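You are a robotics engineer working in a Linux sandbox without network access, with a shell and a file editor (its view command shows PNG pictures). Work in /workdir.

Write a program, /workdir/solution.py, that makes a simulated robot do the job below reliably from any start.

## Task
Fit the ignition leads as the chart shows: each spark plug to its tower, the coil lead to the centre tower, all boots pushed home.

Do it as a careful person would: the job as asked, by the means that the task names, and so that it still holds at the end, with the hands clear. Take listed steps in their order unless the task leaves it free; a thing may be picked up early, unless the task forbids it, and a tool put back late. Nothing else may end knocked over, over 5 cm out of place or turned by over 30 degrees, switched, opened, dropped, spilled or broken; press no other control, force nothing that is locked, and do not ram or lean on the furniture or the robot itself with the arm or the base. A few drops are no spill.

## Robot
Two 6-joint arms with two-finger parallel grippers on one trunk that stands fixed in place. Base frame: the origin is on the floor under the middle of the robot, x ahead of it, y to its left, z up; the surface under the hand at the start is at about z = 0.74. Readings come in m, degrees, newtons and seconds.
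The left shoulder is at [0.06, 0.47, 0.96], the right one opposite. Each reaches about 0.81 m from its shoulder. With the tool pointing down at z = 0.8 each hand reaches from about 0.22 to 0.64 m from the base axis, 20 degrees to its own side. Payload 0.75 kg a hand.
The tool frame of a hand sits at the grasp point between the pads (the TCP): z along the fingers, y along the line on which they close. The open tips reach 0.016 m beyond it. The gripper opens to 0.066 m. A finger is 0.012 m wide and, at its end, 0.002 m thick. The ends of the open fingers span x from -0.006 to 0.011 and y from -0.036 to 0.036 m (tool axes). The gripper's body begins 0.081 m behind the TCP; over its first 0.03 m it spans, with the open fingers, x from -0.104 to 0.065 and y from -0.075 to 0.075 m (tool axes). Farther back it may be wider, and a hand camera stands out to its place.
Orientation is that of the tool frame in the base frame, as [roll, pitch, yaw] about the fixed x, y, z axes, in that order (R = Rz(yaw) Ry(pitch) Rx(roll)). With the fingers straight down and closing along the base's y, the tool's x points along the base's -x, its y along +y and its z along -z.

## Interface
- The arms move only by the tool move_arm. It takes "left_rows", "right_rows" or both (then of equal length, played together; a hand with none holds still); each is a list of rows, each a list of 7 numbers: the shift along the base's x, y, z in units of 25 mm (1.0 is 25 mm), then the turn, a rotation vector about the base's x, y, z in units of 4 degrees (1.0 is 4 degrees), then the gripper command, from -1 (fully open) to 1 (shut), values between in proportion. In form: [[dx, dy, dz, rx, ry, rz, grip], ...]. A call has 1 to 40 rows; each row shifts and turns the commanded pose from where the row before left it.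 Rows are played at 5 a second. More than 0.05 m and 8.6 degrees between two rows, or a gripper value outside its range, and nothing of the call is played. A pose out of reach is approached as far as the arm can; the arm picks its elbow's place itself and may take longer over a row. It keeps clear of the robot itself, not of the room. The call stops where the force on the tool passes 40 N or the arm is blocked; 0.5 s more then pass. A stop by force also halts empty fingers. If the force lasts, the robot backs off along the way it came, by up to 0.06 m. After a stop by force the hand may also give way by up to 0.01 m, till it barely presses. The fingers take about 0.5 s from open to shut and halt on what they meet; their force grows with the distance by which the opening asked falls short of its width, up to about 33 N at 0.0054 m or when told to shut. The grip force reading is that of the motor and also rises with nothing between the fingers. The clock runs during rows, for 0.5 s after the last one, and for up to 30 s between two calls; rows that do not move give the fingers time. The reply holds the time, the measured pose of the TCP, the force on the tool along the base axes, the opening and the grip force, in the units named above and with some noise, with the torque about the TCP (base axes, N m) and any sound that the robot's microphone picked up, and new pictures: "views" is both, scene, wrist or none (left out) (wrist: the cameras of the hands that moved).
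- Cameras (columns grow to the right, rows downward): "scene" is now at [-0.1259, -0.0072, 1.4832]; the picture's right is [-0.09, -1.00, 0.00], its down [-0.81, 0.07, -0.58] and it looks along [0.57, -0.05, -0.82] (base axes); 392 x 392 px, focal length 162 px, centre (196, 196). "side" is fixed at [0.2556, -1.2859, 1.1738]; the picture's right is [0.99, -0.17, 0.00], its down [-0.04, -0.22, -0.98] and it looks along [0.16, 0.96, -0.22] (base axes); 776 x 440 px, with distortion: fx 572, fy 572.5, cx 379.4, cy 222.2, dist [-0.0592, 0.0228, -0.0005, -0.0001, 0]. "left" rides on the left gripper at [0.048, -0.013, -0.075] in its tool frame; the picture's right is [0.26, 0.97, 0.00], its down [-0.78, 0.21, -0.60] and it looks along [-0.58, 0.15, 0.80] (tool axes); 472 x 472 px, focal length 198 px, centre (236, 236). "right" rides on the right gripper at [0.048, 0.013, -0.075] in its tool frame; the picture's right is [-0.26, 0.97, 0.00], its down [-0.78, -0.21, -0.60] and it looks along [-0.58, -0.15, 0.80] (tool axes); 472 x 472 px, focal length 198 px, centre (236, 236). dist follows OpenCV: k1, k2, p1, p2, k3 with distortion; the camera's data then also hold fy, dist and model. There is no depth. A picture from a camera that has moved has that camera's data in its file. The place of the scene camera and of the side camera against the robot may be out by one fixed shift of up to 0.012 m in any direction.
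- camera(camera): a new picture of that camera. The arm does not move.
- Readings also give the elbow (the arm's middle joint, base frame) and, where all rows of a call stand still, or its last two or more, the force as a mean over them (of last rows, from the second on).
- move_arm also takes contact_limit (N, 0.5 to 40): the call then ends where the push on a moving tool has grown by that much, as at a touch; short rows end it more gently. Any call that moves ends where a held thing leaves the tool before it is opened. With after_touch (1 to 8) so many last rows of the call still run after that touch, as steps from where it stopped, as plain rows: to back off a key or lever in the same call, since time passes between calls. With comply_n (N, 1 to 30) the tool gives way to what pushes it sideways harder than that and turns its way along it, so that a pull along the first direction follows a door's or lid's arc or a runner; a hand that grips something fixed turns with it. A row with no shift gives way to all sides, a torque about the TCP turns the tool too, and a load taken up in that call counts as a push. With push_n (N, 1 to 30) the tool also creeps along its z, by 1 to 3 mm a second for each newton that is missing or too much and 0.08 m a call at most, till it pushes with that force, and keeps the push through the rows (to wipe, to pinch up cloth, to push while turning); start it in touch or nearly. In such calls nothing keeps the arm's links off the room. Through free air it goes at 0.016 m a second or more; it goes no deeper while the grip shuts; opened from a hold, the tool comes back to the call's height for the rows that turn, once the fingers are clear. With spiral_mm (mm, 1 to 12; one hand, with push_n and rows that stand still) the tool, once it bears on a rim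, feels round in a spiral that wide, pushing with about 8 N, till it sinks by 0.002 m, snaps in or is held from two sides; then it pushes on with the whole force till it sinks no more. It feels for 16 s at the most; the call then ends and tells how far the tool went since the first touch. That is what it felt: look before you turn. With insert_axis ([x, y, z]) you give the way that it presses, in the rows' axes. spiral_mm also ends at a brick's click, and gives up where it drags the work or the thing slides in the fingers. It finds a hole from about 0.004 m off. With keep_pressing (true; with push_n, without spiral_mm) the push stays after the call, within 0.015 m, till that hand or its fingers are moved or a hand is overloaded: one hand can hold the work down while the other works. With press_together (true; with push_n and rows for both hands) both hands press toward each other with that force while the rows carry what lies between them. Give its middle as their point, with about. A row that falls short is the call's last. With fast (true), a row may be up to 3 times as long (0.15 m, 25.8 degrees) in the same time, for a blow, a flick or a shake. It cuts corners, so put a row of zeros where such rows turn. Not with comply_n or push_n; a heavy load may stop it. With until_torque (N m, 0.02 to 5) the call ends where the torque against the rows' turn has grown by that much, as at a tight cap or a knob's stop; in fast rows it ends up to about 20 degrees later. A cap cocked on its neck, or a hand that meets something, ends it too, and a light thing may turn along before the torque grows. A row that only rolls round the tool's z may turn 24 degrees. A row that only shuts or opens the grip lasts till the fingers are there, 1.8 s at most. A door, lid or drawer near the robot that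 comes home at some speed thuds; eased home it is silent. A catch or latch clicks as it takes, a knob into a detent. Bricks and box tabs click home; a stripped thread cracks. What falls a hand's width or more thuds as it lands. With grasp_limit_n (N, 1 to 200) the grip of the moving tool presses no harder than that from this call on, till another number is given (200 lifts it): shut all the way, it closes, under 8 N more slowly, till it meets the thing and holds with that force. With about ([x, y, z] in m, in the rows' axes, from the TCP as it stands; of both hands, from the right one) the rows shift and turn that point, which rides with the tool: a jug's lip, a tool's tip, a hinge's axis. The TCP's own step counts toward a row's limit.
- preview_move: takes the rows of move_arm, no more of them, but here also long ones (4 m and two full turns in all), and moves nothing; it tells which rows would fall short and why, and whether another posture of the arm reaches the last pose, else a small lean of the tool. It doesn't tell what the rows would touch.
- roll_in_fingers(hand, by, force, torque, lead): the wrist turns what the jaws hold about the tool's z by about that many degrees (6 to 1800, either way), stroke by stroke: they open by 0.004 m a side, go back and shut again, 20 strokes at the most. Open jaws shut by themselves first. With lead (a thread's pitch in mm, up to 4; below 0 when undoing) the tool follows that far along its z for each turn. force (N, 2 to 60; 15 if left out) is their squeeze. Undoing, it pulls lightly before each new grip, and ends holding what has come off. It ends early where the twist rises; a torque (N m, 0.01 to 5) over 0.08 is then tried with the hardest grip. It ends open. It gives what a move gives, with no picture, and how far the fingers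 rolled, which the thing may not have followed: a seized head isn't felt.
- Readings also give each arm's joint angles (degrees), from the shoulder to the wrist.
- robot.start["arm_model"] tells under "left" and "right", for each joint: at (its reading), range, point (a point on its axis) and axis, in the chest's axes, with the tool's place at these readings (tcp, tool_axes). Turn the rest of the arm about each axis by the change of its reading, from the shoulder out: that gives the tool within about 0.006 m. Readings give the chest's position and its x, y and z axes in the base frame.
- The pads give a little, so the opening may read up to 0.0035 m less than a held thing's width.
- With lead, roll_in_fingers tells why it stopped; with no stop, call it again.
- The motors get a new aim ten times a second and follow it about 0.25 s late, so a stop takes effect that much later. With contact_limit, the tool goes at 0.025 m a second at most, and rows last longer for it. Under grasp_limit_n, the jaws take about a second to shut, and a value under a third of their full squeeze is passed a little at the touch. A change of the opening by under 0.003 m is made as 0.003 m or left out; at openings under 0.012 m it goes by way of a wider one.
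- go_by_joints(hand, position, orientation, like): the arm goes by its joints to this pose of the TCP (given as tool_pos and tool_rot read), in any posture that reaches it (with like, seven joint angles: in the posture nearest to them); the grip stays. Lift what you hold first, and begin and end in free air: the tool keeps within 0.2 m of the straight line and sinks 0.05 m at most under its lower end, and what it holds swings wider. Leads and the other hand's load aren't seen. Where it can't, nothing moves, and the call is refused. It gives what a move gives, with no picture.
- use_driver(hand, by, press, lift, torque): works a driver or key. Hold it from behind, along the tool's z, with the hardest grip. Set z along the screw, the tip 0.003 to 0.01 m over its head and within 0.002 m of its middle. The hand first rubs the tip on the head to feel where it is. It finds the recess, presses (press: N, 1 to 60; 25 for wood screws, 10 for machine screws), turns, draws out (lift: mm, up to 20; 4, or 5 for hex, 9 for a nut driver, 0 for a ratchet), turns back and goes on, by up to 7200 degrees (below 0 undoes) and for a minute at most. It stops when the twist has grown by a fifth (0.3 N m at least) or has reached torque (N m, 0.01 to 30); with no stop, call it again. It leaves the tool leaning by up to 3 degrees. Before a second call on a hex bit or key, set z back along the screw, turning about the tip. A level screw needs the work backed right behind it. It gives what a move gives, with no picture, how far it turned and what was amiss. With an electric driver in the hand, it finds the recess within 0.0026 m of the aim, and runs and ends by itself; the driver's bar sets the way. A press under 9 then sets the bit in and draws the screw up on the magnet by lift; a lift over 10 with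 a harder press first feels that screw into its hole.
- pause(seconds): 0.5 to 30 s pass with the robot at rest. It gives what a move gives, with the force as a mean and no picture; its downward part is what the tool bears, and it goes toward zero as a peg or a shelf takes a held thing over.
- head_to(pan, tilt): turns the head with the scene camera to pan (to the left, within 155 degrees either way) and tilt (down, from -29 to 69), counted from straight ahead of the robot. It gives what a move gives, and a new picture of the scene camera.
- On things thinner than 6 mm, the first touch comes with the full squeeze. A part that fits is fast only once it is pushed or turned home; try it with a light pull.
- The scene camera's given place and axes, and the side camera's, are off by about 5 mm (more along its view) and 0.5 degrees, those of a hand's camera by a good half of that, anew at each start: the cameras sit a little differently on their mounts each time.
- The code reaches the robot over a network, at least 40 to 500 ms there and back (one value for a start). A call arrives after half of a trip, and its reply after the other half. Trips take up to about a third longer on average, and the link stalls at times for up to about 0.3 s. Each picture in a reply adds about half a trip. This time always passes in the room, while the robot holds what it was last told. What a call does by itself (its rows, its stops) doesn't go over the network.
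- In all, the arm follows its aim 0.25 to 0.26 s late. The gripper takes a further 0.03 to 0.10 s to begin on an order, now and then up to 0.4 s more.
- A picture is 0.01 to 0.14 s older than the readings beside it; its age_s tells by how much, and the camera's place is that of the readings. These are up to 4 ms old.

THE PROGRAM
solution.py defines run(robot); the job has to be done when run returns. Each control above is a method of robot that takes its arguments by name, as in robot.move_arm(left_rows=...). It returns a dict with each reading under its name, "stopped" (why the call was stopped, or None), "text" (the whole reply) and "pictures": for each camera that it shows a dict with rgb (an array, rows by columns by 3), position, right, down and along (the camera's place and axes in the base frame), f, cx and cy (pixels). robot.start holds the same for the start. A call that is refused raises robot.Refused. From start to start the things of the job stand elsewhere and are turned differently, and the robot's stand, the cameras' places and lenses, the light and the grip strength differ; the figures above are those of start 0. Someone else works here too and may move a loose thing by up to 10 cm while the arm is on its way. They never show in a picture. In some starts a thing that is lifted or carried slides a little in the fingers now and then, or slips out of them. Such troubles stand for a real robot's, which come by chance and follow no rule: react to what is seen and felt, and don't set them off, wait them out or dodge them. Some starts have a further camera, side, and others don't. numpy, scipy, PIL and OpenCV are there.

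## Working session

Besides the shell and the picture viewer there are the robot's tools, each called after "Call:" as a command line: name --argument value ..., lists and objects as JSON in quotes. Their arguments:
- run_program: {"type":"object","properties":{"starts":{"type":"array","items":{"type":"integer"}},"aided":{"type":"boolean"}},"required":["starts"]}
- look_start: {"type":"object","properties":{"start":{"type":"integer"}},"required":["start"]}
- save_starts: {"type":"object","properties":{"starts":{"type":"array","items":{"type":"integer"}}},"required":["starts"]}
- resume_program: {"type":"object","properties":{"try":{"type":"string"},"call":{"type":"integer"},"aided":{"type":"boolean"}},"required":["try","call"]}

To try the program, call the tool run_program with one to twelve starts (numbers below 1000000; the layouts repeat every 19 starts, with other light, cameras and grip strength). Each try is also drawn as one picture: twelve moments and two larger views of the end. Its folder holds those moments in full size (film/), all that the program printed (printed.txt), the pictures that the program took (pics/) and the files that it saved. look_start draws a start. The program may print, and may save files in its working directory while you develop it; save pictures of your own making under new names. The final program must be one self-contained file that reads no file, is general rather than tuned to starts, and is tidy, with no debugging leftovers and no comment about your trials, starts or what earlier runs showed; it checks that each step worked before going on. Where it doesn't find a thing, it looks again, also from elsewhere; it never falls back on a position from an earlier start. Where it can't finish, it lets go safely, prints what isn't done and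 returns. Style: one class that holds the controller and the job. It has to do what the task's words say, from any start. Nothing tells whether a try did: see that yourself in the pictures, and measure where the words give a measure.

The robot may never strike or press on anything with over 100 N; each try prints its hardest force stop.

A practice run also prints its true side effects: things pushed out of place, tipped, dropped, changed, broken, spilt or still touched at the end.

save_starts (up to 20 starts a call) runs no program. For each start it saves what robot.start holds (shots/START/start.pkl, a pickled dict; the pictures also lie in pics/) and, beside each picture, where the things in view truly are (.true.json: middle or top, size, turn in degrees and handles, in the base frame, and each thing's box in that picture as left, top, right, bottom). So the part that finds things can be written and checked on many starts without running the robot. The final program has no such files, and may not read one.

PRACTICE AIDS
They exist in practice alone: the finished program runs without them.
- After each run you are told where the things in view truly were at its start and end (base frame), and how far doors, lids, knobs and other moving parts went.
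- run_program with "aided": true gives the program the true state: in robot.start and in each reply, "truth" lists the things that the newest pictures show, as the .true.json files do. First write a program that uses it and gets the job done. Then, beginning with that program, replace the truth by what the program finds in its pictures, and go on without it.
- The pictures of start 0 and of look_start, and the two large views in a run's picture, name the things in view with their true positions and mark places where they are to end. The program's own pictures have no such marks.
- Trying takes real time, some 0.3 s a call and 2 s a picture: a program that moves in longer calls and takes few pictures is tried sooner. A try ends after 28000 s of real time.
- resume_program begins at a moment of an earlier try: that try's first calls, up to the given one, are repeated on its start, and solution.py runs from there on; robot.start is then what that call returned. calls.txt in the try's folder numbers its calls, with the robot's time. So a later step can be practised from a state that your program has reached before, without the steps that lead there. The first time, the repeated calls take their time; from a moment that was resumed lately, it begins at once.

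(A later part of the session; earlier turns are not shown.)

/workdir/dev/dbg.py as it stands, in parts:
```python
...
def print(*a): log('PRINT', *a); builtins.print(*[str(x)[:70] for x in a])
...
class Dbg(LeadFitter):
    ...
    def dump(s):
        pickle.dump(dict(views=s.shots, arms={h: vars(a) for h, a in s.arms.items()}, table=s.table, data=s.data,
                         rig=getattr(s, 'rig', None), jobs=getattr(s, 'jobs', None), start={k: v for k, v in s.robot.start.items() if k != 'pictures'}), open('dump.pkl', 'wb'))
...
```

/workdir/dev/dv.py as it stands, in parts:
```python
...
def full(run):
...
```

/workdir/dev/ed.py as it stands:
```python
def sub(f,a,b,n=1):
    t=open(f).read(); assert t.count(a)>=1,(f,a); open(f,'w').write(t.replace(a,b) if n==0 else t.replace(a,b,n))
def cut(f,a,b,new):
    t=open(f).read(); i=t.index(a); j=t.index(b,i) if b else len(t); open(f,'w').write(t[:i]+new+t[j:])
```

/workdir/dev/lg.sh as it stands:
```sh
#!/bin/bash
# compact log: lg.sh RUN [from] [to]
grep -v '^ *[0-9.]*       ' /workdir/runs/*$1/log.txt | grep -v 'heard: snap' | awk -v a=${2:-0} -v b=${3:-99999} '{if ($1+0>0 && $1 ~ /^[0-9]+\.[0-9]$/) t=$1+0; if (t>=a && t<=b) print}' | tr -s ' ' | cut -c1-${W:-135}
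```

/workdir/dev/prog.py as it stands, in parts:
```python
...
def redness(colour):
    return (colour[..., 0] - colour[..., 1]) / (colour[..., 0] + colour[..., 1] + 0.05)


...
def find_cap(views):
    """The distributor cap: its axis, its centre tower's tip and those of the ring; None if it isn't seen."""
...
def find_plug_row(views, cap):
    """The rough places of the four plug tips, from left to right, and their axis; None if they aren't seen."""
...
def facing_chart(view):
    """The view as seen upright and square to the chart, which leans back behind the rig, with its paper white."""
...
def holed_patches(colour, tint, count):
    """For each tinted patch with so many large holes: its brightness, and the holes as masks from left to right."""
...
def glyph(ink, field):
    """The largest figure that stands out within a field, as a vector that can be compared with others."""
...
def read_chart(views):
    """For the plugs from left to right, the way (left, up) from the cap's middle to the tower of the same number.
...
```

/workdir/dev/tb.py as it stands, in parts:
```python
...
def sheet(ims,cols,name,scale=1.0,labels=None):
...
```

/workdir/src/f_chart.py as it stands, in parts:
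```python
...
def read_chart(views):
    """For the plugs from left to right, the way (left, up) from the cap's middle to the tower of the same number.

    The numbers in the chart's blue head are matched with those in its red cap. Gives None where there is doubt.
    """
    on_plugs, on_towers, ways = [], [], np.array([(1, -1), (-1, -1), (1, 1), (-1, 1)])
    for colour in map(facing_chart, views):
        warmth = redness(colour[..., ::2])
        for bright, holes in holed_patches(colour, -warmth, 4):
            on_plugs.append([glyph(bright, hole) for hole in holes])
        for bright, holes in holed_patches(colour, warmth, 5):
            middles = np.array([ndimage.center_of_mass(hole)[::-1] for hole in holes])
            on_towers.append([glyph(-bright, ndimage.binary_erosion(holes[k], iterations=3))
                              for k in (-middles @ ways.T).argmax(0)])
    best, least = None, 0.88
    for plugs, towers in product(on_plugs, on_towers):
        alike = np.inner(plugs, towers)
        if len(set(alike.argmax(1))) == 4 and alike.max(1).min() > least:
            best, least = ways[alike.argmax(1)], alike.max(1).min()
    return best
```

```bash
cd /workdir && grep -B6 GUESS runs/018_start28/log.txt runs/018_start36/log.txt| grep STOCK | cut -c1-50; (python3 dev/replan.py 017_start16:0,1,2 > /tmp/a.txt &  python3 dev/replan.py 018_start22:1,2,3:n 018_start28:2,3:n > /tmp/b.txt; wait; cat /tmp/a.txt /tmp/b.txt)
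```

```text
runs/018_start28/log.txt- 699.8 STOCK 8 cpu 10s vi
runs/018_start36/log.txt- 377.5 STOCK 4 cpu 12s vi
017_start16 0
       1 b[356 252 747]h89e-1s0.95 r[355 -292 748]h-88e-3s0.93
       1 b[415 178 747]h96e-1s0.95 r[482 -361 746]h-76e-6s0.82
       1 b[479 399 747]h87e0s0.95 r[213 -19 725]h-151e-19s0.82
       1 b[331 370 748]h87e1s0.93 r[301 -173 748]h-93e-0s0.94
       3 c[527 -364 779]h0e-0F r[318 -362 748]h-174e1s0.97
   plan b[479 399 747]h87e0s0.95 0.5
   plan r[213 -19 725]h-151e-19s0.82 None
   spot [378 -165 749] 2.3+1.2 6s
   DRAG? 4.3 4.3 c[286 19 745]h-152e-3s0.00 4s
  PICK c[286 19 745]h-152e-3s0.00 cost 4.3 slant 85 head 28 op 20
017_start16 1
       0 b[414 177 748]h96e-1s0.95 r[494 -361 746]h-75e-2s0.73
       1 b[331 370 748]h87e-0s0.94 r[301 -173 749]h-94e2s0.95
       1 b[479 399 747]h86e-0s0.94 r[213 -19 725]h-152e-20s0.82
       1 b[355 252 748]h90e1s0.94 r[355 -291 748]h-89e-0s0.95
       1 c[527 -364 779]h0e-0F r[318 -362 748]h-174e2s0.96
   plan b[479 399 747]h86e-0s0.94 0.4
   plan r[213 -19 725]h-152e-20s0.82 None
   spot [378 -165 749] 2.2+1.1 6s
   DRAG? 4.3 4.3 c[285 21 747]h-151e-8s0.00 3s
  PICK c[285 21 747]h-151e-8s0.00 cost 4.3 slant 85 head 29 op 20
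017_start16 2
       0 b[415 177 747]h97e-0s0.95 r[494 -361 747]h-74e-2s0.75
       1 b[356 252 747]h90e1s0.95 r[355 -291 748]h-89e-2s0.94
       0 b[331 370 747]h87e-0s0.94 r[301 -173 749]h-94e0s0.95
       1 b[479 398 747]h70e2s0.92 r[325 -116 749]h-91e-0s0.93
       2 c[527 -364 779]h0e-0F r[318 -362 749]h-174e2s0.96
   plan b[415 177 747]h97e-0s0.95 1.5
   plan r[494 -361 747]h-74e-2s0.75 None
   spot [358 -407 749] 2.3+0.4 1s
   DRAG? 3.6 3.6 c[482 -307 748]h-78e2s0.00 2s
  PICK c[482 -307 748]h-78e2s0.00 cost 3.6 slant 105 head 102 op 20Traceback (most recent call last):
  File "/workdir/dev/replan.py", line 44, in <module>
    run,ks,*o=a.split(':'); replan(run,[int(k) for k in ks.split(',')],'n' not in o,'s' not in o)
                            ~~~~~~^^^^^^^^^^^^^^^^^^^^^^^^^^^^^^^^^^^^^^^^^^^^^^^^^^^^^^^^^^^^^^^
  File "/workdir/dev/replan.py", line 23, in replan
    s,V=full(run); s.__class__=Off; s.last_laid=np.zeros(3)
        ~~~~^^^^^
  File "/workdir/dev/dv.py", line 76, in full
    d=sorted(glob.glob(f'/workdir/runs/*{run}/dump.pkl'))[-1]; D=pickle.load(open(d,'rb'))
      ~~~~~~~~~~~~~~~~~~~~~~~~~~~~~~~~~~~~~~~~~~~~~~~~~~~^^^^
IndexError: list index out of range
```

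```bash
cd /workdir && (python3 dev/replan.py 018_start28:8 018_start36:4 > /tmp/a.txt &  python3 dev/replan.py 018_start28:2,3,4:n 018_start37:1:n > /tmp/b.txt; wait; cat /tmp/a.txt /tmp/b.txt)
```

```text
018_start28 8
       0 b[306 398 750]h92e1s0.96 r[316 -147 752]h-90e-0s0.95
       1 b[340 265 750]h91e-0s0.96 r[356 -279 752]h-89e-0s0.64
       2 c[521 -368 782]h-1e0F r[365 -359 751]h180e-0s0.89
   plan b[340 265 750]h91e-0s0.96 0.7
   plan r[356 -279 752]h-89e-0s0.64 0.6
  PICK b[340 265 750]h91e-0s0.96 cost 0.7 slant 70 head 91 op 31
  PICK r[356 -279 752]h-89e-0s0.64 cost 0.6 slant 60 head -89 op 34
018_start36 4
       0 b[358 333 749]h98e0s0.92 r[379 -211 752]h-89e1s0.96
       1 b[320 314 752]h96e-9s0.87 r[435 -189 757]h-69e-25s0.88
       2 c[527 -369 782]h-0e0F r[300 -384 752]h175e1s0.96
      40 b[339 251 747]h86e3GUESS r[320 -296 752]h-86e-5s0.97
   plan b[320 314 752]h96e-9s0.87 0.0
   plan r[435 -189 757]h-69e-25s0.88 1.6
  PICK b[320 314 752]h96e-9s0.87 cost 0.0 slant 55 head 96 op 31
  PICK r[435 -189 757]h-69e-25s0.88 cost 1.6 slant 50 head -69 op 34
018_start28 2
   plan b[387 218 751]h93e1s0.95 0.3
   plan r[477 -314 752]h-92e3s0.95 None
   spot [310 -322 752] 1.8+0.3 2s
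   DRAG? 1.4 1.4 r[477 -314 752]h-92e3s0.95 2s
  PICK r[477 -314 752]h-92e3s0.95 cost 1.4 slant 105 head 88 op 34
018_start28 3
   plan b[389 215 750]h95e1s0.95 0.4
   plan r[317 -319 756]h-105e19s0.76 4.0
   spot [315 -325 752] 0.0+0.3 2s
   DRAG? 0.3 0.3 r[317 -319 756]h-105e19s0.76 2s
  PICK r[317 -319 756]h-105e19s0.76 cost 0.3 slant 95 head -105 op 34
018_start28 4
   plan b[351 373 750]h92e1s0.95 0.5
   plan r[369 -172 752]h-90e1s0.93 5.6
   spot [379 -164 752] 0.1+1.1 2s
   DRAG? 3.2 3.2 r[369 -172 752]h-90e1s0.93 3s
  PICK r[369 -172 752]h-90e1s0.93 cost 3.2 slant 75 head -90 op 34
018_start37 1
   plan b[382 248 752]h102e6s0.96 2.9
   plan r[498 -283 751]h-85e-1s0.94 None
   spot [324 -290 751] 1.5+0.3 1s
   DRAG? 1.6 1.6 r[498 -283 751]h-85e-1s0.94 3s
  PICK r[498 -283 751]h-85e-1s0.94 cost 1.6 slant 120 head -85 op 34
```

```bash
cd /workdir; cat > dev/mon.sh <<'EOF'
#!/bin/bash
for i in $(seq 1 400); do free -m | awk 'NR==2{print $3}'; sleep 10; done > /tmp/mon.txt
EOF
chmod +x dev/mon.sh; nohup setsid dev/mon.sh >/dev/null 2>&1 &
```

```text
(no output)
```

Call:
run_program --starts '[41,44,53,40,48,54,49,51,52,47]'

```text
start 41: the program ran to its end; ended at 1062 s after 642 calls; force stops 0; side effects: none; picture: runs/019_start41/film.png
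truly, at the start (base frame, m): plug lead middle [0.311, 0.06, 0.745]; plug boot middle [0.308, 0.33, 0.749], turned 0.0 degrees; tower boot middle [0.313, -0.202, 0.75], turned -180.0 degrees; plug lead middle [0.345, -0.019, 0.745]; plug boot middle [0.357, 0.251, 0.749], turned -3.0 degrees; tower boot middle [0.333, -0.281, 0.75], turned 177.0 degrees; plug lead middle [0.442, 0.073, 0.749]; plug boot middle [0.445, 0.343, 0.749], turned -180.0 degrees; tower boot middle [0.439, -0.188, 0.751], turned 18.0 degrees; plug lead middle [0.486, -0.047, 0.75]; plug boot middle [0.432, 0.218, 0.75], turned -162.0 degrees; tower boot middle [0.537, -0.304, 0.75], turned -172.0 degrees; coil lead middle [0.424, -0.39, 0.753]; tower boot middle [0.333, -0.341, 0.75], turned 94.0 degrees
truly, at the end (base frame, m): plug lead middle [0.37, -0.16, 0.909]; plug boot middle [0.457, -0.06, 0.817], turned -106.0 degrees; tower boot middle [0.518, -0.243, 0.882], turned -149.0 degrees; plug lead middle [0.368, -0.097, 0.891]; plug boot middle [0.457, 0.03, 0.817], turned -119.0 degrees; tower boot middle [0.517, -0.197, 0.882], turned -168.0 degrees; plug lead middle [0.405, 0.002, 0.846]; plug boot middle [0.457, 0.21, 0.817], turned 43.0 degrees; tower boot middle [0.484, -0.196, 0.849], turned 32.0 degrees; plug lead middle [0.374, -0.062, 0.863]; plug boot middle [0.457, 0.12, 0.817], turned -178.0 degrees; tower boot middle [0.484, -0.243, 0.849], turned -145.0 degrees; coil lead middle [0.447, -0.293, 0.835]; tower boot middle [0.501, -0.22, 0.866], turned 152.0 degrees
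All leads are fitted and home.

start 44: the program ran to its end; ended at 830 s after 614 calls; force stops 0; side effects: none; picture: runs/019_start44/film.png
truly, at the start (base frame, m): plug lead middle [0.311, 0.089, 0.745]; plug boot middle [0.304, 0.359, 0.749], turned 1.0 degrees; tower boot middle [0.317, -0.173, 0.75], turned -179.0 degrees; plug lead middle [0.362, -0.03, 0.745]; plug boot middle [0.36, 0.24, 0.749], turned 0.0 degrees; tower boot middle [0.364, -0.292, 0.75], turned -180.0 degrees; plug lead middle [0.462, -0.049, 0.745]; plug boot middle [0.457, 0.221, 0.749], turned 1.0 degrees; tower boot middle [0.466, -0.311, 0.75], turned -179.0 degrees; plug lead middle [0.399, 0.11, 0.745]; plug boot middle [0.374, 0.379, 0.749], turned 5.0 degrees; tower boot middle [0.424, -0.151, 0.75], turned -175.0 degrees; coil lead middle [0.427, -0.407, 0.753]; tower boot middle [0.321, -0.379, 0.75], turned 96.0 degrees
truly, at the end (base frame, m): plug lead middle [0.37, -0.16, 0.91]; plug boot middle [0.457, -0.06, 0.817], turned -106.0 degrees; tower boot middle [0.518, -0.243, 0.882], turned -156.0 degrees; plug lead middle [0.37, -0.095, 0.892]; plug boot middle [0.457, 0.03, 0.817], turned -136.0 degrees; tower boot middle [0.518, -0.197, 0.882], turned -162.0 degrees; plug lead middle [0.405, 0.002, 0.84]; plug boot middle [0.457, 0.21, 0.817], turned -136.0 degrees; tower boot middle [0.484, -0.196, 0.849], turned -162.0 degrees; plug lead middle [0.374, -0.064, 0.864]; plug boot middle [0.456, 0.12, 0.817], turned -134.0 degrees; tower boot middle [0.484, -0.243, 0.849], turned -176.0 degrees; coil lead middle [0.447, -0.295, 0.837]; tower boot middle [0.501, -0.22, 0.866], turned 151.0 degrees
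All leads are fitted and home.

start 53: the program ran to its end; ended at 955 s after 647 calls; force stops 0; side effects: none; picture: runs/019_start53/film.png
truly, at the start (base frame, m): plug lead middle [0.316, 0.052, 0.745]; plug boot middle [0.313, 0.322, 0.749], turned 0.0 degrees; tower boot middle [0.318, -0.21, 0.75], turned -180.0 degrees; plug lead middle [0.354, -0.013, 0.745]; plug boot middle [0.354, 0.257, 0.749], turned 0.0 degrees; tower boot middle [0.354, -0.275, 0.75], turned -180.0 degrees; plug lead middle [0.406, 0.083, 0.745]; plug boot middle [0.388, 0.351, 0.749], turned 7.0 degrees; tower boot middle [0.372, -0.174, 0.75], turned 163.0 degrees; plug lead middle [0.459, -0.037, 0.745]; plug boot middle [0.449, 0.233, 0.749], turned 2.0 degrees; tower boot middle [0.469, -0.299, 0.75], turned -179.0 degrees; coil lead middle [0.413, -0.383, 0.753]; tower boot middle [0.313, -0.327, 0.75], turned 85.0 degrees
truly, at the end (base frame, m): plug lead middle [0.37, -0.161, 0.909]; plug boot middle [0.457, -0.06, 0.817], turned -106.0 degrees; tower boot middle [0.518, -0.243, 0.882], turned -174.0 degrees; plug lead middle [0.371, -0.098, 0.893]; plug boot middle [0.457, 0.03, 0.817], turned -119.0 degrees; tower boot middle [0.518, -0.197, 0.882], turned -168.0 degrees; plug lead middle [0.376, -0.065, 0.862]; plug boot middle [0.457, 0.12, 0.817], turned -136.0 degrees; tower boot middle [0.484, -0.243, 0.849], turned -167.0 degrees; plug lead middle [0.396, 0.003, 0.845]; plug boot middle [0.457, 0.21, 0.817], turned -135.0 degrees; tower boot middle [0.484, -0.196, 0.849], turned 180.0 degrees; coil lead middle [0.447, -0.295, 0.837]; tower boot middle [0.501, -0.221, 0.866], turned 153.0 degrees
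All leads are fitted and home.

start 40: the program ran to its end; ended at 1065 s after 625 calls; force stops 0; side effects: none; picture: runs/019_start40/film.png
truly, at the start (base frame, m): plug lead middle [0.311, 0.043, 0.745]; plug boot middle [0.305, 0.313, 0.749], turned 1.0 degrees; tower boot middle [0.317, -0.219, 0.75], turned -179.0 degrees; plug lead middle [0.354, -0.013, 0.745]; plug boot middle [0.354, 0.257, 0.749], turned 0.0 degrees; tower boot middle [0.354, -0.275, 0.75], turned 180.0 degrees; plug lead middle [0.357, 0.133, 0.746]; plug boot middle [0.364, 0.391, 0.749], turned 14.0 degrees; tower boot middle [0.244, -0.091, 0.732], turned 102.0 degrees; plug lead middle [0.46, -0.038, 0.745]; plug boot middle [0.416, 0.229, 0.749], turned 11.0 degrees; tower boot middle [0.505, -0.295, 0.75], turned -167.0 degrees; coil lead middle [0.45, -0.416, 0.754]; tower boot middle [0.359, -0.386, 0.75], turned 88.0 degrees
truly, at the end (base frame, m): plug lead middle [0.37, -0.16, 0.911]; plug boot middle [0.457, -0.06, 0.817], turned -108.0 degrees; tower boot middle [0.518, -0.243, 0.882], turned -162.0 degrees; plug lead middle [0.371, -0.096, 0.894]; plug boot middle [0.457, 0.03, 0.817], turned -119.0 degrees; tower boot middle [0.518, -0.197, 0.882], turned 170.0 degrees; plug lead middle [0.374, -0.063, 0.865]; plug boot middle [0.457, 0.12, 0.817], turned -132.0 degrees; tower boot middle [0.484, -0.243, 0.849], turned -176.0 degrees; plug lead middle [0.393, 0.003, 0.849]; plug boot middle [0.457, 0.21, 0.817], turned -134.0 degrees; tower boot middle [0.484, -0.196, 0.849], turned -134.0 degrees; coil lead middle [0.447, -0.297, 0.838]; tower boot middle [0.501, -0.22, 0.866], turned 151.0 degrees
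All leads are fitted and home.

start 48: the program ran to its end; ended at 827 s after 621 calls; force stops 0; side effects: none; picture: runs/019_start48/film.png
truly, at the start (base frame, m): plug lead middle [0.326, 0.088, 0.745]; plug boot middle [0.34, 0.358, 0.749], turned -3.0 degrees; tower boot middle [0.311, -0.173, 0.75], turned 177.0 degrees; plug lead middle [0.354, -0.013, 0.745]; plug boot middle [0.354, 0.257, 0.749], turned 0.0 degrees; tower boot middle [0.354, -0.275, 0.75], turned -180.0 degrees; plug lead middle [0.38, 0.104, 0.749]; plug boot middle [0.437, 0.344, 0.749], turned 7.0 degrees; tower boot middle [0.203, -0.05, 0.705], turned -55.0 degrees; plug lead middle [0.359, -0.011, 0.754]; plug boot middle [0.387, 0.252, 0.749], turned 164.0 degrees; tower boot middle [0.408, -0.264, 0.751], turned -171.0 degrees; coil lead middle [0.439, -0.386, 0.753]; tower boot middle [0.374, -0.327, 0.75], turned 88.0 degrees
truly, at the end (base frame, m): plug lead middle [0.37, -0.158, 0.91]; plug boot middle [0.457, -0.06, 0.817], turned -109.0 degrees; tower boot middle [0.518, -0.243, 0.882], turned -150.0 degrees; plug lead middle [0.37, -0.097, 0.894]; plug boot middle [0.457, 0.03, 0.817], turned -110.0 degrees; tower boot middle [0.517, -0.197, 0.882], turned -179.0 degrees; plug lead middle [0.377, -0.063, 0.867]; plug boot middle [0.457, 0.12, 0.817], turned 44.0 degrees; tower boot middle [0.484, -0.243, 0.849], turned 31.0 degrees; plug lead middle [0.405, 0.001, 0.846]; plug boot middle [0.457, 0.21, 0.817], turned 81.0 degrees; tower boot middle [0.484, -0.196, 0.849], turned -44.0 degrees; coil lead middle [0.448, -0.293, 0.834]; tower boot middle [0.501, -0.221, 0.867], turned 154.0 degrees
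All leads are fitted and home.

start 54: the program ran to its end; ended at 914 s after 637 calls; force stops 1, the hardest at 40 N; side effects: none; picture: runs/019_start54/film.png
truly, at the start (base frame, m): plug lead middle [0.32, 0.094, 0.745]; plug boot middle [0.336, 0.364, 0.749], turned -3.0 degrees; tower boot middle [0.304, -0.167, 0.75], turned 177.0 degrees; plug lead middle [0.359, -0.023, 0.745]; plug boot middle [0.36, 0.247, 0.749], turned 0.0 degrees; tower boot middle [0.358, -0.285, 0.75], turned 180.0 degrees; plug lead middle [0.403, 0.15, 0.748]; plug boot middle [0.484, 0.393, 0.749], turned -3.0 degrees; tower boot middle [0.222, -0.016, 0.728], turned 72.0 degrees; plug lead middle [0.45, -0.096, 0.745]; plug boot middle [0.42, 0.173, 0.749], turned 6.0 degrees; tower boot middle [0.483, -0.356, 0.75], turned -169.0 degrees; coil lead middle [0.425, -0.399, 0.753]; tower boot middle [0.327, -0.361, 0.75], turned 97.0 degrees
truly, at the end (base frame, m): plug lead middle [0.37, -0.159, 0.908]; plug boot middle [0.457, -0.06, 0.817], turned -108.0 degrees; tower boot middle [0.518, -0.243, 0.883], turned -157.0 degrees; plug lead middle [0.368, -0.098, 0.891]; plug boot middle [0.457, 0.03, 0.817], turned -115.0 degrees; tower boot middle [0.517, -0.197, 0.882], turned 176.0 degrees; plug lead middle [0.424, -0.003, 0.845]; plug boot middle [0.457, 0.21, 0.817], turned 100.0 degrees; tower boot middle [0.484, -0.196, 0.849], turned -83.0 degrees; plug lead middle [0.373, -0.062, 0.862]; plug boot middle [0.456, 0.12, 0.817], turned -135.0 degrees; tower boot middle [0.484, -0.243, 0.849], turned 143.0 degrees; coil lead middle [0.447, -0.294, 0.836]; tower boot middle [0.501, -0.22, 0.866], turned 149.0 degrees
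All leads are fitted and home.

start 49: the program ran to its end; ended at 1049 s after 639 calls; force stops 0; side effects: none; picture: runs/019_start49/film.png
truly, at the start (base frame, m): plug lead middle [0.314, 0.155, 0.745]; plug boot middle [0.324, 0.425, 0.749], turned -2.0 degrees; tower boot middle [0.305, -0.107, 0.75], turned 178.0 degrees; plug lead middle [0.338, -0.029, 0.746]; plug boot middle [0.389, 0.236, 0.755], turned -17.0 degrees; tower boot middle [0.315, -0.289, 0.75], turned 176.0 degrees; plug lead middle [0.42, 0.154, 0.745]; plug boot middle [0.371, 0.42, 0.749], turned 10.0 degrees; tower boot middle [0.468, -0.103, 0.75], turned -170.0 degrees; plug lead middle [0.381, 0.07, 0.745]; plug boot middle [0.283, 0.32, 0.75], turned 26.0 degrees; tower boot middle [0.454, -0.181, 0.75], turned -165.0 degrees; coil lead middle [0.449, -0.411, 0.753]; tower boot middle [0.366, -0.375, 0.75], turned 91.0 degrees
truly, at the end (base frame, m): plug lead middle [0.372, -0.092, 0.904]; plug boot middle [0.457, 0.03, 0.817], turned -130.0 degrees; tower boot middle [0.518, -0.197, 0.882], turned -151.0 degrees; plug lead middle [0.395, 0.004, 0.856]; plug boot middle [0.457, 0.21, 0.817], turned -142.0 degrees; tower boot middle [0.484, -0.196, 0.849], turned -129.0 degrees; plug lead middle [0.42, 0.154, 0.745]; plug boot middle [0.371, 0.42, 0.749], turned 10.0 degrees; tower boot middle [0.468, -0.103, 0.75], turned -170.0 degrees; plug lead middle [0.375, -0.061, 0.87]; plug boot middle [0.457, 0.12, 0.817], turned -136.0 degrees; tower boot middle [0.484, -0.243, 0.849], turned -172.0 degrees; coil lead middle [0.448, -0.293, 0.837]; tower boot middle [0.501, -0.22, 0.866], turned 148.0 degrees
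Setback: nothing that is seen can be taken for the lead of plug 4
Setback: nothing that is seen can be taken for the lead of plug 4
Setback: nothing that is seen can be taken for the lead of plug 4
Setback: nothing that is seen can be taken for the lead of plug 4
Setback: nothing that is seen can be taken for the lead of plug 4
Setback: nothing that is seen can be taken for the lead of plug 4
Setback: nothing that is seen can be taken for the lead of plug 4
Setback: nothing that is seen can be taken for the lead of plug 4
Setback: nothing that is seen can be taken for the lead of plug 4
Setback: nothing that is seen can be taken for the lead of plug 4
Setback: nothing that is seen can be taken for the lead of plug 4
Setback: nothing that is seen can be taken for the lead of plug 4
Not fitted: the lead of plug 4.

start 51: the program ran to its end; ended at 969 s after 567 calls; force stops 0; side effects: none; picture: runs/019_start51/film.png
truly, at the start (base frame, m): plug lead middle [0.319, 0.12, 0.745]; plug boot middle [0.316, 0.391, 0.749], turned 0.0 degrees; tower boot middle [0.321, -0.142, 0.75], turned -179.0 degrees; plug lead middle [0.353, -0.013, 0.745]; plug boot middle [0.337, 0.256, 0.749], turned 8.0 degrees; tower boot middle [0.354, -0.275, 0.75], turned -180.0 degrees; plug lead middle [0.375, 0.093, 0.754]; plug boot middle [0.402, 0.348, 0.753], turned -178.0 degrees; tower boot middle [0.471, -0.137, 0.751], turned -142.0 degrees; plug lead middle [0.412, 0.043, 0.745]; plug boot middle [0.368, 0.307, 0.749], turned 20.0 degrees; tower boot middle [0.421, -0.218, 0.75], turned -177.0 degrees; coil lead middle [0.412, -0.38, 0.753]; tower boot middle [0.311, -0.326, 0.75], turned 92.0 degrees
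truly, at the end (base frame, m): plug lead middle [0.369, -0.16, 0.907]; plug boot middle [0.457, -0.06, 0.817], turned -111.0 degrees; tower boot middle [0.518, -0.243, 0.882], turned -150.0 degrees; plug lead middle [0.369, -0.097, 0.89]; plug boot middle [0.457, 0.03, 0.817], turned -136.0 degrees; tower boot middle [0.518, -0.196, 0.882], turned -163.0 degrees; plug lead middle [0.408, 0.002, 0.841]; plug boot middle [0.456, 0.21, 0.817], turned 142.0 degrees; tower boot middle [0.484, -0.196, 0.849], turned -106.0 degrees; plug lead middle [0.374, -0.064, 0.862]; plug boot middle [0.457, 0.12, 0.817], turned -136.0 degrees; tower boot middle [0.484, -0.243, 0.849], turned -131.0 degrees; coil lead middle [0.447, -0.294, 0.835]; tower boot middle [0.501, -0.22, 0.866], turned 151.0 degrees
All leads are fitted and home.

start 52: the program ran to its end; ended at 744 s after 566 calls; force stops 2, the hardest at 40 N; side effects: none; picture: runs/019_start52/film.png
truly, at the start (base frame, m): plug lead middle [0.301, 0.024, 0.745]; plug boot middle [0.301, 0.294, 0.749], turned 0.0 degrees; tower boot middle [0.3, -0.238, 0.75], turned 180.0 degrees; plug lead middle [0.354, -0.013, 0.745]; plug boot middle [0.354, 0.257, 0.749], turned 0.0 degrees; tower boot middle [0.354, -0.275, 0.75], turned -180.0 degrees; plug lead middle [0.429, 0.073, 0.745]; plug boot middle [0.413, 0.343, 0.749], turned 3.0 degrees; tower boot middle [0.447, -0.188, 0.75], turned -176.0 degrees; plug lead middle [0.391, -0.013, 0.747]; plug boot middle [0.36, 0.254, 0.768], turned 32.0 degrees; tower boot middle [0.404, -0.274, 0.75], turned -179.0 degrees; coil lead middle [0.444, -0.41, 0.753]; tower boot middle [0.356, -0.377, 0.75], turned 95.0 degrees
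truly, at the end (base frame, m): plug lead middle [0.366, -0.158, 0.904]; plug boot middle [0.457, -0.06, 0.817], turned -108.0 degrees; tower boot middle [0.516, -0.243, 0.882], turned -166.0 degrees; plug lead middle [0.369, -0.098, 0.891]; plug boot middle [0.457, 0.03, 0.817], turned -119.0 degrees; tower boot middle [0.517, -0.197, 0.882], turned 179.0 degrees; plug lead middle [0.405, 0.004, 0.84]; plug boot middle [0.457, 0.21, 0.817], turned -137.0 degrees; tower boot middle [0.483, -0.196, 0.85], turned -158.0 degrees; plug lead middle [0.374, -0.062, 0.863]; plug boot middle [0.457, 0.12, 0.817], turned -136.0 degrees; tower boot middle [0.484, -0.243, 0.849], turned 139.0 degrees; coil lead middle [0.447, -0.295, 0.836]; tower boot middle [0.501, -0.221, 0.866], turned 154.0 degrees
Setback: stopped in row 4 (right hand): the force on the tool passed i
Setback: stopped in row 4 (right hand): the force on the tool passed i
All leads are fitted and home.

start 47: the program ran to its end; ended at 1718 s after 961 calls; force stops 0; side effects: none; picture: runs/019_start47/film.png
truly, at the start (base frame, m): plug lead middle [0.316, 0.123, 0.745]; plug boot middle [0.308, 0.393, 0.749], turned 1.0 degrees; tower boot middle [0.322, -0.139, 0.75], turned -179.0 degrees; plug lead middle [0.352, -0.01, 0.745]; plug boot middle [0.343, 0.26, 0.749], turned 2.0 degrees; tower boot middle [0.361, -0.272, 0.75], turned -178.0 degrees; plug lead middle [0.364, 0.098, 0.745]; plug boot middle [0.353, 0.368, 0.749], turned 2.0 degrees; tower boot middle [0.374, -0.164, 0.75], turned -178.0 degrees; plug lead middle [0.468, -0.055, 0.745]; plug boot middle [0.458, 0.215, 0.749], turned 2.0 degrees; tower boot middle [0.479, -0.317, 0.75], turned -178.0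 degrees; coil lead middle [0.447, -0.403, 0.753]; tower boot middle [0.375, -0.357, 0.75], turned 90.0 degrees
truly, at the end (base frame, m): plug lead middle [0.316, 0.123, 0.745]; plug boot middle [0.308, 0.393, 0.749], turned 1.0 degrees; tower boot middle [0.322, -0.139, 0.75], turned -179.0 degrees; plug lead middle [0.352, -0.01, 0.745]; plug boot middle [0.343, 0.26, 0.749], turned 2.0 degrees; tower boot middle [0.361, -0.272, 0.75], turned -178.0 degrees; plug lead middle [0.364, 0.098, 0.745]; plug boot middle [0.353, 0.368, 0.749], turned 2.0 degrees; tower boot middle [0.374, -0.164, 0.75], turned -178.0 degrees; plug lead middle [0.468, -0.055, 0.745]; plug boot middle [0.458, 0.215, 0.749], turned 2.0 degrees; tower boot middle [0.479, -0.317, 0.75], turned -178.0 degrees; coil lead middle [0.447, -0.403, 0.753]; tower boot middle [0.375, -0.357, 0.75], turned 90.0 degrees
Setback: the cap, the plugs or the chart are not seen
Setback: the cap, the plugs or the chart are not seen
Setback: the cap, the plugs or the chart are not seen
Setback: the cap, the plugs or the chart are not seen
Setback: the cap, the plugs or the chart are not seen
Setback: the cap, the plugs or the chart are not seen
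Setback: the cap, the plugs or the chart are not seen
Setback: the cap, the plugs or the chart are not seen
Setback: the cap, the plugs or the chart are not seen
Setback: the cap, the plugs or the chart are not seen
Setback: the cap, the plugs or the chart are not seen
Setback: the cap, the plugs or the chart are not seen
Setback: the cap, the plugs or the chart are not seen
Setback: the cap, the plugs or the chart are not seen
Setback: the cap, the plugs or the chart are not seen
Setback: the cap, the plugs or the chart are not seen
Setback: the cap, the plugs or the chart are not seen
Setback: the cap, the plugs or the chart are not seen
Setback: the cap, the plugs or the chart are not seen
Setback: the cap, the plugs or the chart are not seen
Setback: the cap, the plugs or the chart are not seen
Setback: the cap, the plugs or the chart are not seen
Setback: the cap, the plugs or the chart are not seen
Setback: the cap, the plugs or the chart are not seen
Setback: the cap, the plugs or the chart are not seen
Setback: the cap, the plugs or the chart are not seen
Setback: the cap, the plugs or the chart are not seen
Setback: the cap, the plugs or the chart are not seen
Setback: the cap, the plugs or the chart are not seen
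Setback: the cap, the plugs or the chart are not seen
Setback: the cap, the plugs or the chart are not seen
Setback: the cap, the plugs or the chart are not seen
Setback: the cap, the plugs or the chart are not seen
Setback: the cap, the plugs or the chart are not seen
Setback: the cap, the plugs or the chart are not seen
Setback: the cap, the plugs or the chart are not seen
Setback: the cap, the plugs or the chart are not seen
Setback: the cap, the plugs or the chart are not seen
Setback: the cap, the plugs or the chart are not seen
Setback: the cap, the plugs or the chart are not seen
Not fitted: any lead.
```

```bash
cd /workdir; sort -n /tmp/mon.txt | tail -1; W=120 dev/lg.sh 019_start49 | grep -v 'SIGHT\|PUSH\|held\|PRESS\|TUG' | head -42; cat > dev/t.py <<'EOF'
import sys; sys.path.insert(0,'/workdir/dev')
from dv import *
s,V=full('019_start47')
for a in (0,24,48):
    W=V[a:a+24]; cap=find_cap(W); print(cap and cap.centre, read_chart(W), cap and find_plug_row(W,cap))
print({h:(np.degrees(a.errors[:6]).round(1),a.errors[6:9],a.white) for h,a in s.arms.items()}, s.table)
sheet([cv2.resize(v.rgb,(236,236),interpolation=cv2.INTER_AREA) for v in V[16:24]],4,'a')
EOF
python3 dev/t.py
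```

```text
 60.6 STOCK 0 cpu 12s views 24 - 35
 60.6 plan b[386 244 753]h72e0s0.92 0.6
 60.6 plan r[313 -294 750]h-93e-1s0.94 0.3
 60.6 FIT the lead of plug 1
 60.6 PICK left b[386 244 753]h72e0s0.92 cost 0.6 slant 55 head 72 roll -16 front 0.363
 60.6 PICK right r[313 -294 750]h-93e-1s0.94 cost 0.3 slant 50 head -93 roll 0 front 0.315
 190.4 STOCK 1 cpu 10s views 56 - 67
 190.4 plan b[365 429 745]h101e0s0.95 1.3
 190.4 plan r[466 -107 748]h-79e0s0.95 None
 190.4 spot [361 -110 750] 1.0+1.9 4s
 190.4 DRAG? None 1s
 190.4 plan b[275 328 747]h121e-2s0.94 0.5
 190.4 plan r[452 -186 751]h-84e12s0.86 3.4
 190.4 FIT the lead of plug 2
 190.4 PICK left b[275 328 747]h121e-2s0.94 cost 0.5 slant 60 head 121 roll 0 front 0.292
 190.4 PICK right r[452 -186 751]h-84e12s0.86 cost 3.4 slant 57 head -70 roll 5 front 0.296
 333.6 STOCK 2 cpu 10s views 93 - 104
 333.6 plan b[365 429 745]h101e1s0.92 1.4
 333.6 plan r[467 -107 748]h-79e0s0.95 None
 333.6 spot [361 -110 750] 0.8+1.6 11s
 333.6 DRAG? None 1s
 333.6 plan b[320 434 746]h89e-0s0.96 1.1
 333.6 plan r[302 -112 749]h-92e-0s0.95 1.5
 333.6 FIT the lead of plug 3
 333.6 PICK left b[320 434 746]h89e-0s0.96 cost 1.1 slant 60 head 89 roll 0 front 0.250
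 333.6 PICK right r[302 -112 749]h-92e-0s0.95 cost 1.5 slant 50 head -92 roll 0 front 0.250
 482.9 STOCK 3 cpu 10s views 128 - 139
 482.9 plan r[359 -374 750]h-179e1s0.97 0.6
 482.9 FIT the coil lead
 482.9 PICK right r[359 -374 750]h-179e1s0.97 cost 0.6 slant 55 head -179 roll 0 front 0.399
 574.4 STOCK 4 cpu 10s views 151 - 162
 574.4 plan b[365 429 745]h101e1s0.94 2.1
 574.4 plan r[466 -107 748]h-79e-0s0.95 None
 574.4 spot [361 -110 750] 1.0+1.5 7s
 574.4 DRAG? None 1s
PRINT Setback: nothing that is seen can be taken for the lead of plug 4
 613.0 STOCK 5 cpu 10s views 163 - 174
 613.0 plan b[365 429 745]h101e0s0.93 1.9
 613.0 plan r[467 -107 748]h-78e-1s0.95 None
 613.0 spot [361 -110 750] 0.8+1.5 8s
 613.0 DRAG? None 1s
PRINT Setback: nothing that is seen can be taken for the lead of plug 4
[ 0.4984 -0.2216  0.8644] None namespace(tips=array([[ 0.4484,  0.2094,  0.8224],
       [ 0.45  ,  0.1194,  0.8224],
       [ 0.4516,  0.0294,  0.8224],
       [ 0.4531, -0.0606,  0.8224]]), axis=array([-0.9062, -0.0158,  0.4226]))
[ 0.4982 -0.2217  0.8646] None namespace(tips=array([[ 0.4542,  0.2093,  0.8226],
       [ 0.4526,  0.1193,  0.8226],
       [ 0.451 ,  0.0293,  0.8226],
       [ 0.4495, -0.0607,  0.8226]]), axis=array([-0.9062,  0.0158,  0.4226]))
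[ 0.4982 -0.2217  0.8645] None namespace(tips=array([[ 0.4512,  0.2063,  0.8195],
       [ 0.4528,  0.1163,  0.8195],
       [ 0.4544,  0.0263,  0.8195],
       [ 0.456 , -0.0637,  0.8195]]), axis=array([-0.9062, -0.0158,  0.4226]))
{'left': (array([ 0.8, -0.2,  0.2, -1.5,  0.5,  1.4]), array([0.0016, 0.0007, 0.0042]), array([111.,  95.,  83.], dtype=float32)), 'right': (array([ 0.5,  0. , -0.2, -1.7,  2.1, -1.6]), array([0.0022, 0.0024, 0.0045]), array([142., 114.,  92.], dtype=float32))} 0.7409992523982623sort: cannot read: /tmp/mon.txt: No such file or directory
```

View /workdir/v/a.png

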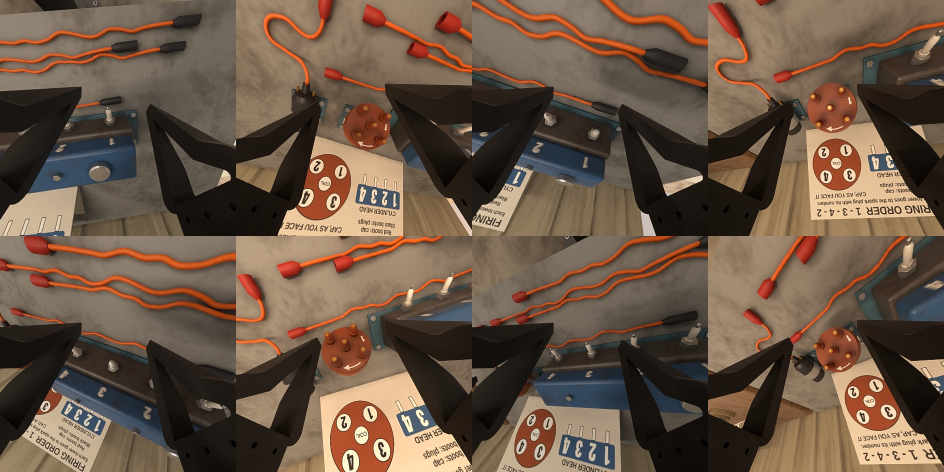

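```bash
cd /workdir && cat > dev/t.py <<'EOF'
import sys; sys.path.insert(0,'/workdir/dev')
from dv import *
s,V=full('019_start47')
P,T,ims=[],[],[]
ways=np.array([(1, -1), (-1, -1), (1, 1), (-1, 1)])
for n in range(24):
    colour=facing_chart(V[n]); warmth=redness(colour[..., ::2]); a,b=len(P),len(T)
    for bright, holes in holed_patches(colour, -warmth, 4): P.append([glyph(bright, hole) for hole in holes])
    for bright, holes in holed_patches(colour, warmth, 5):
        middles = np.array([ndimage.center_of_mass(hole)[::-1] for hole in holes])
        T.append([glyph(-bright, ndimage.binary_erosion(holes[k], iterations=3)) for k in (-middles @ ways.T).argmax(0)])
    if len(P)>a or len(T)>b: print(n,len(P)-a,len(T)-b,end='; ')
    if n in (17,19,21,22): ims.append(cv2.resize(np.uint8(np.clip(colour,0,1)*255),(500,300),interpolation=cv2.INTER_AREA))
print(sorted([round(np.inner(p,t).max(1).min(),2) for p in P for t in T])[-10:])
G=lambda L:np.vstack([np.hstack([g.reshape(16,16) for g in p]) for p in L[:18]])
for L in (P,T):
    if L:
        g=np.uint8(np.clip(G(L)*900+100,0,255)); im=np.zeros((300,500,3),np.uint8); im[:len(g),:64]=g[...,None]; ims.append(im)
sheet(ims,3,'a')
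EOF
python3 dev/t.py
```

```text
0 1 0; 1 1 3; 2 3 0; 3 3 0; 4 2 1; 5 2 2; 7 1 1; 11 1 0; 12 1 0; 13 2 0; 15 1 4; 17 3 0; 18 2 0; 19 2 4; 20 4 0; 22 3 5; 23 0 3; [np.float64(0.81), np.float64(0.81), np.float64(0.82), np.float64(0.82), np.float64(0.82), np.float64(0.82), np.float64(0.82), np.float64(0.83), np.float64(0.83), np.float64(0.83)]
```

View /workdir/v/a.png

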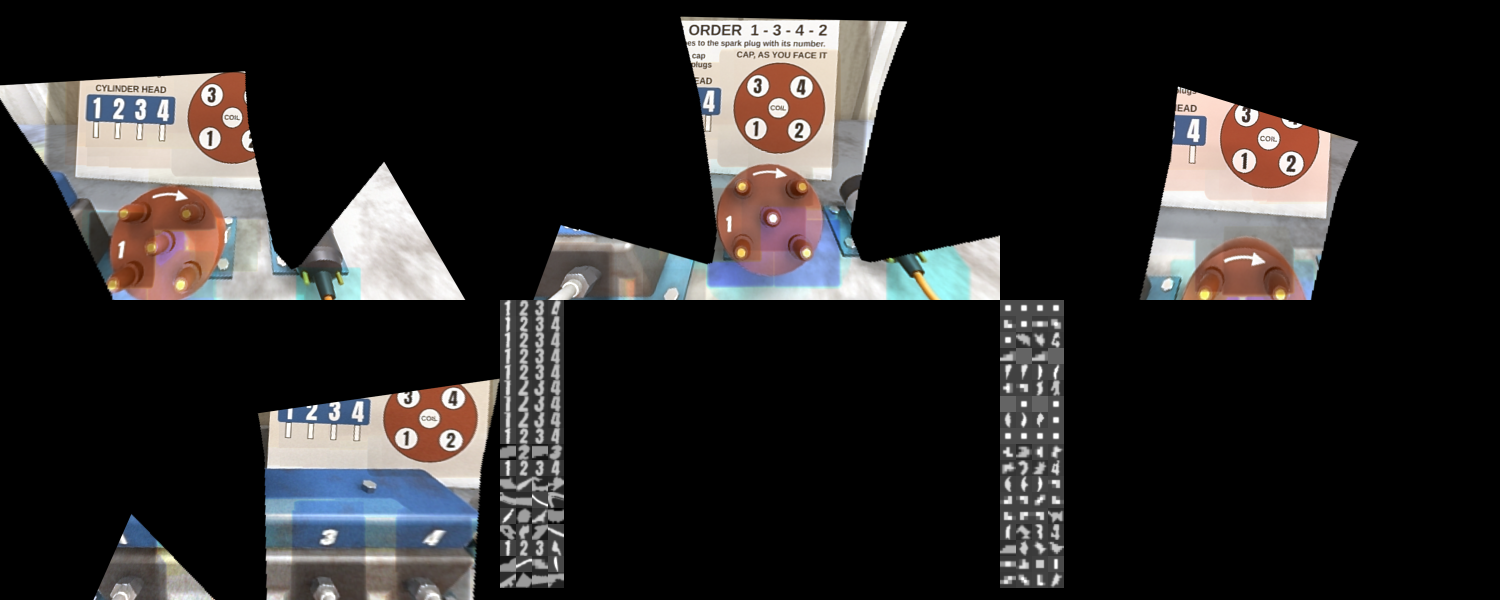

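```bash
cd /workdir && cat > dev/t.py <<'EOF'
import sys; sys.path.insert(0,'/workdir/dev')
from dv import *
import os
ways=np.array([(1, -1), (-1, -1), (1, 1), (-1, 1)])
runs=[os.path.basename(os.path.dirname(f)) for f in sorted(glob.glob('runs/01[6-9]*/dump.pkl'))][int(sys.argv[1])::2]
for run in runs:
    s,V=full(run); P,T,T2=[],[],[]
    for n in range(24):
        colour=facing_chart(V[n]); warmth=redness(colour[..., ::2])
        for bright, holes in holed_patches(colour, -warmth, 4): P.append([glyph(bright, hole) for hole in holes])
        for bright, holes in holed_patches(colour, warmth, 5):
            middles = np.array([ndimage.center_of_mass(hole)[::-1] for hole in holes])
            T.append([glyph(-bright, ndimage.binary_erosion(holes[k], iterations=3)) for k in (-middles @ ways.T).argmax(0)])
            T2.append([glyph(-bright, ndimage.binary_erosion(ndimage.binary_fill_holes(holes[k]), iterations=3)) for k in (-middles @ ways.T).argmax(0)])
    out=[]
    for TT in (T,T2):
        A=[np.inner(p,t) for p in P for t in TT]; A=[a for a in A if len(set(a.argmax(1)))==4]
        good=[a.max(1).min() for a in A if (a.argmax(1)==[0,1,2,3]).all()]; bad=[a.max(1).min() for a in A if not (a.argmax(1)==[0,1,2,3]).all()]
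        out.append(f'{max(good,default=0):.2f}({sum(g>.88 for g in good)})/{max(bad,default=0):.2f}')
    print(run[9:],*out,end=' | ')
EOF
(python3 dev/t.py 0 > /tmp/a.txt & python3 dev/t.py 1 > /tmp/b.txt; wait; cat /tmp/a.txt /tmp/b.txt)
```

```text
2 0.98(67)/0.29 0.98(107)/0.33 | 5 0.99(164)/0.14 0.99(164)/0.14 | 10 0.96(72)/0.17 0.96(106)/0.17 | 13 0.98(24)/0.62 0.98(96)/0.28 | 16 0.98(53)/0.70 0.98(67)/0.49 | 26 0.98(46)/0.45 0.98(92)/0.00 | 28 0.96(45)/0.45 0.96(108)/0.00 | 34 0.98(108)/0.55 0.98(168)/0.20 | 37 0.92(10)/0.82 0.92(20)/0.82 | 41 0.99(196)/0.52 0.99(300)/0.00 | 47 0.00(0)/0.62 0.98(121)/0.21 | 49 0.98(24)/0.29 0.98(84)/0.17 | 52 0.96(32)/0.00 0.96(32)/0.00 | 54 0.98(30)/0.58 0.98(60)/0.43 | 4 0.98(120)/0.49 0.98(209)/0.47 | 0 0.98(42)/0.64 0.98(77)/0.00 | 11 0.97(40)/0.60 0.97(52)/0.05 | 14 0.96(36)/0.56 0.96(48)/0.56 | 20 0.98(77)/0.78 0.98(304)/0.10 | 27 0.99(157)/0.61 0.99(190)/0.21 | 31 0.98(24)/0.60 0.98(48)/0.56 | 36 0.98(48)/0.59 0.99(128)/0.00 | 40 0.96(57)/0.46 0.96(67)/0.46 | 44 0.97(14)/0.49 0.97(32)/0.42 | 48 0.92(5)/0.65 0.99(135)/0.38 | 51 0.99(52)/0.59 0.99(132)/0.20 | 53 0.96(60)/0.34 0.96(80)/0.00 | 
```

```bash
cd /workdir && python3 - <<'EOF'
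import sys; sys.path.insert(0,'dev')
from ed import *
sub('src/f_chart.py','''            on_towers.append([glyph(-bright, ndimage.binary_erosion(holes[k], iterations=3))
                              for k in (-middles @ ways.T).argmax(0)])''','''            discs = [ndimage.binary_fill_holes(holes[k]) for k in (-middles @ ways.T).argmax(0)]
            on_towers.append([glyph(-bright, ndimage.binary_erosion(field, iterations=3)) for field in discs])''')
EOF
dev/build.sh x4.py; cat > dev/t.py <<'EOF'
import sys; sys.path.insert(0,'/workdir/dev')
from dv import *
s,V=full('018_start37')
ims=[]
for n in range(24):
    colour=facing_chart(V[n]); warmth=redness(colour[..., ::2])
    a,b=len(list(holed_patches(colour, -warmth, 4))),len(list(holed_patches(colour, warmth, 5)))
    if n>=16 or a>2 or b>2: ims.append(cv2.putText(cv2.resize(np.uint8(np.clip(colour,0,1)*255),(300,180),interpolation=cv2.INTER_AREA),f'{n} {a} {b}',(3,15),0,.5,(0,255,0)))
sheet(ims,4,'a')
EOF
python3 dev/t.py
```

```text
(no output)
```

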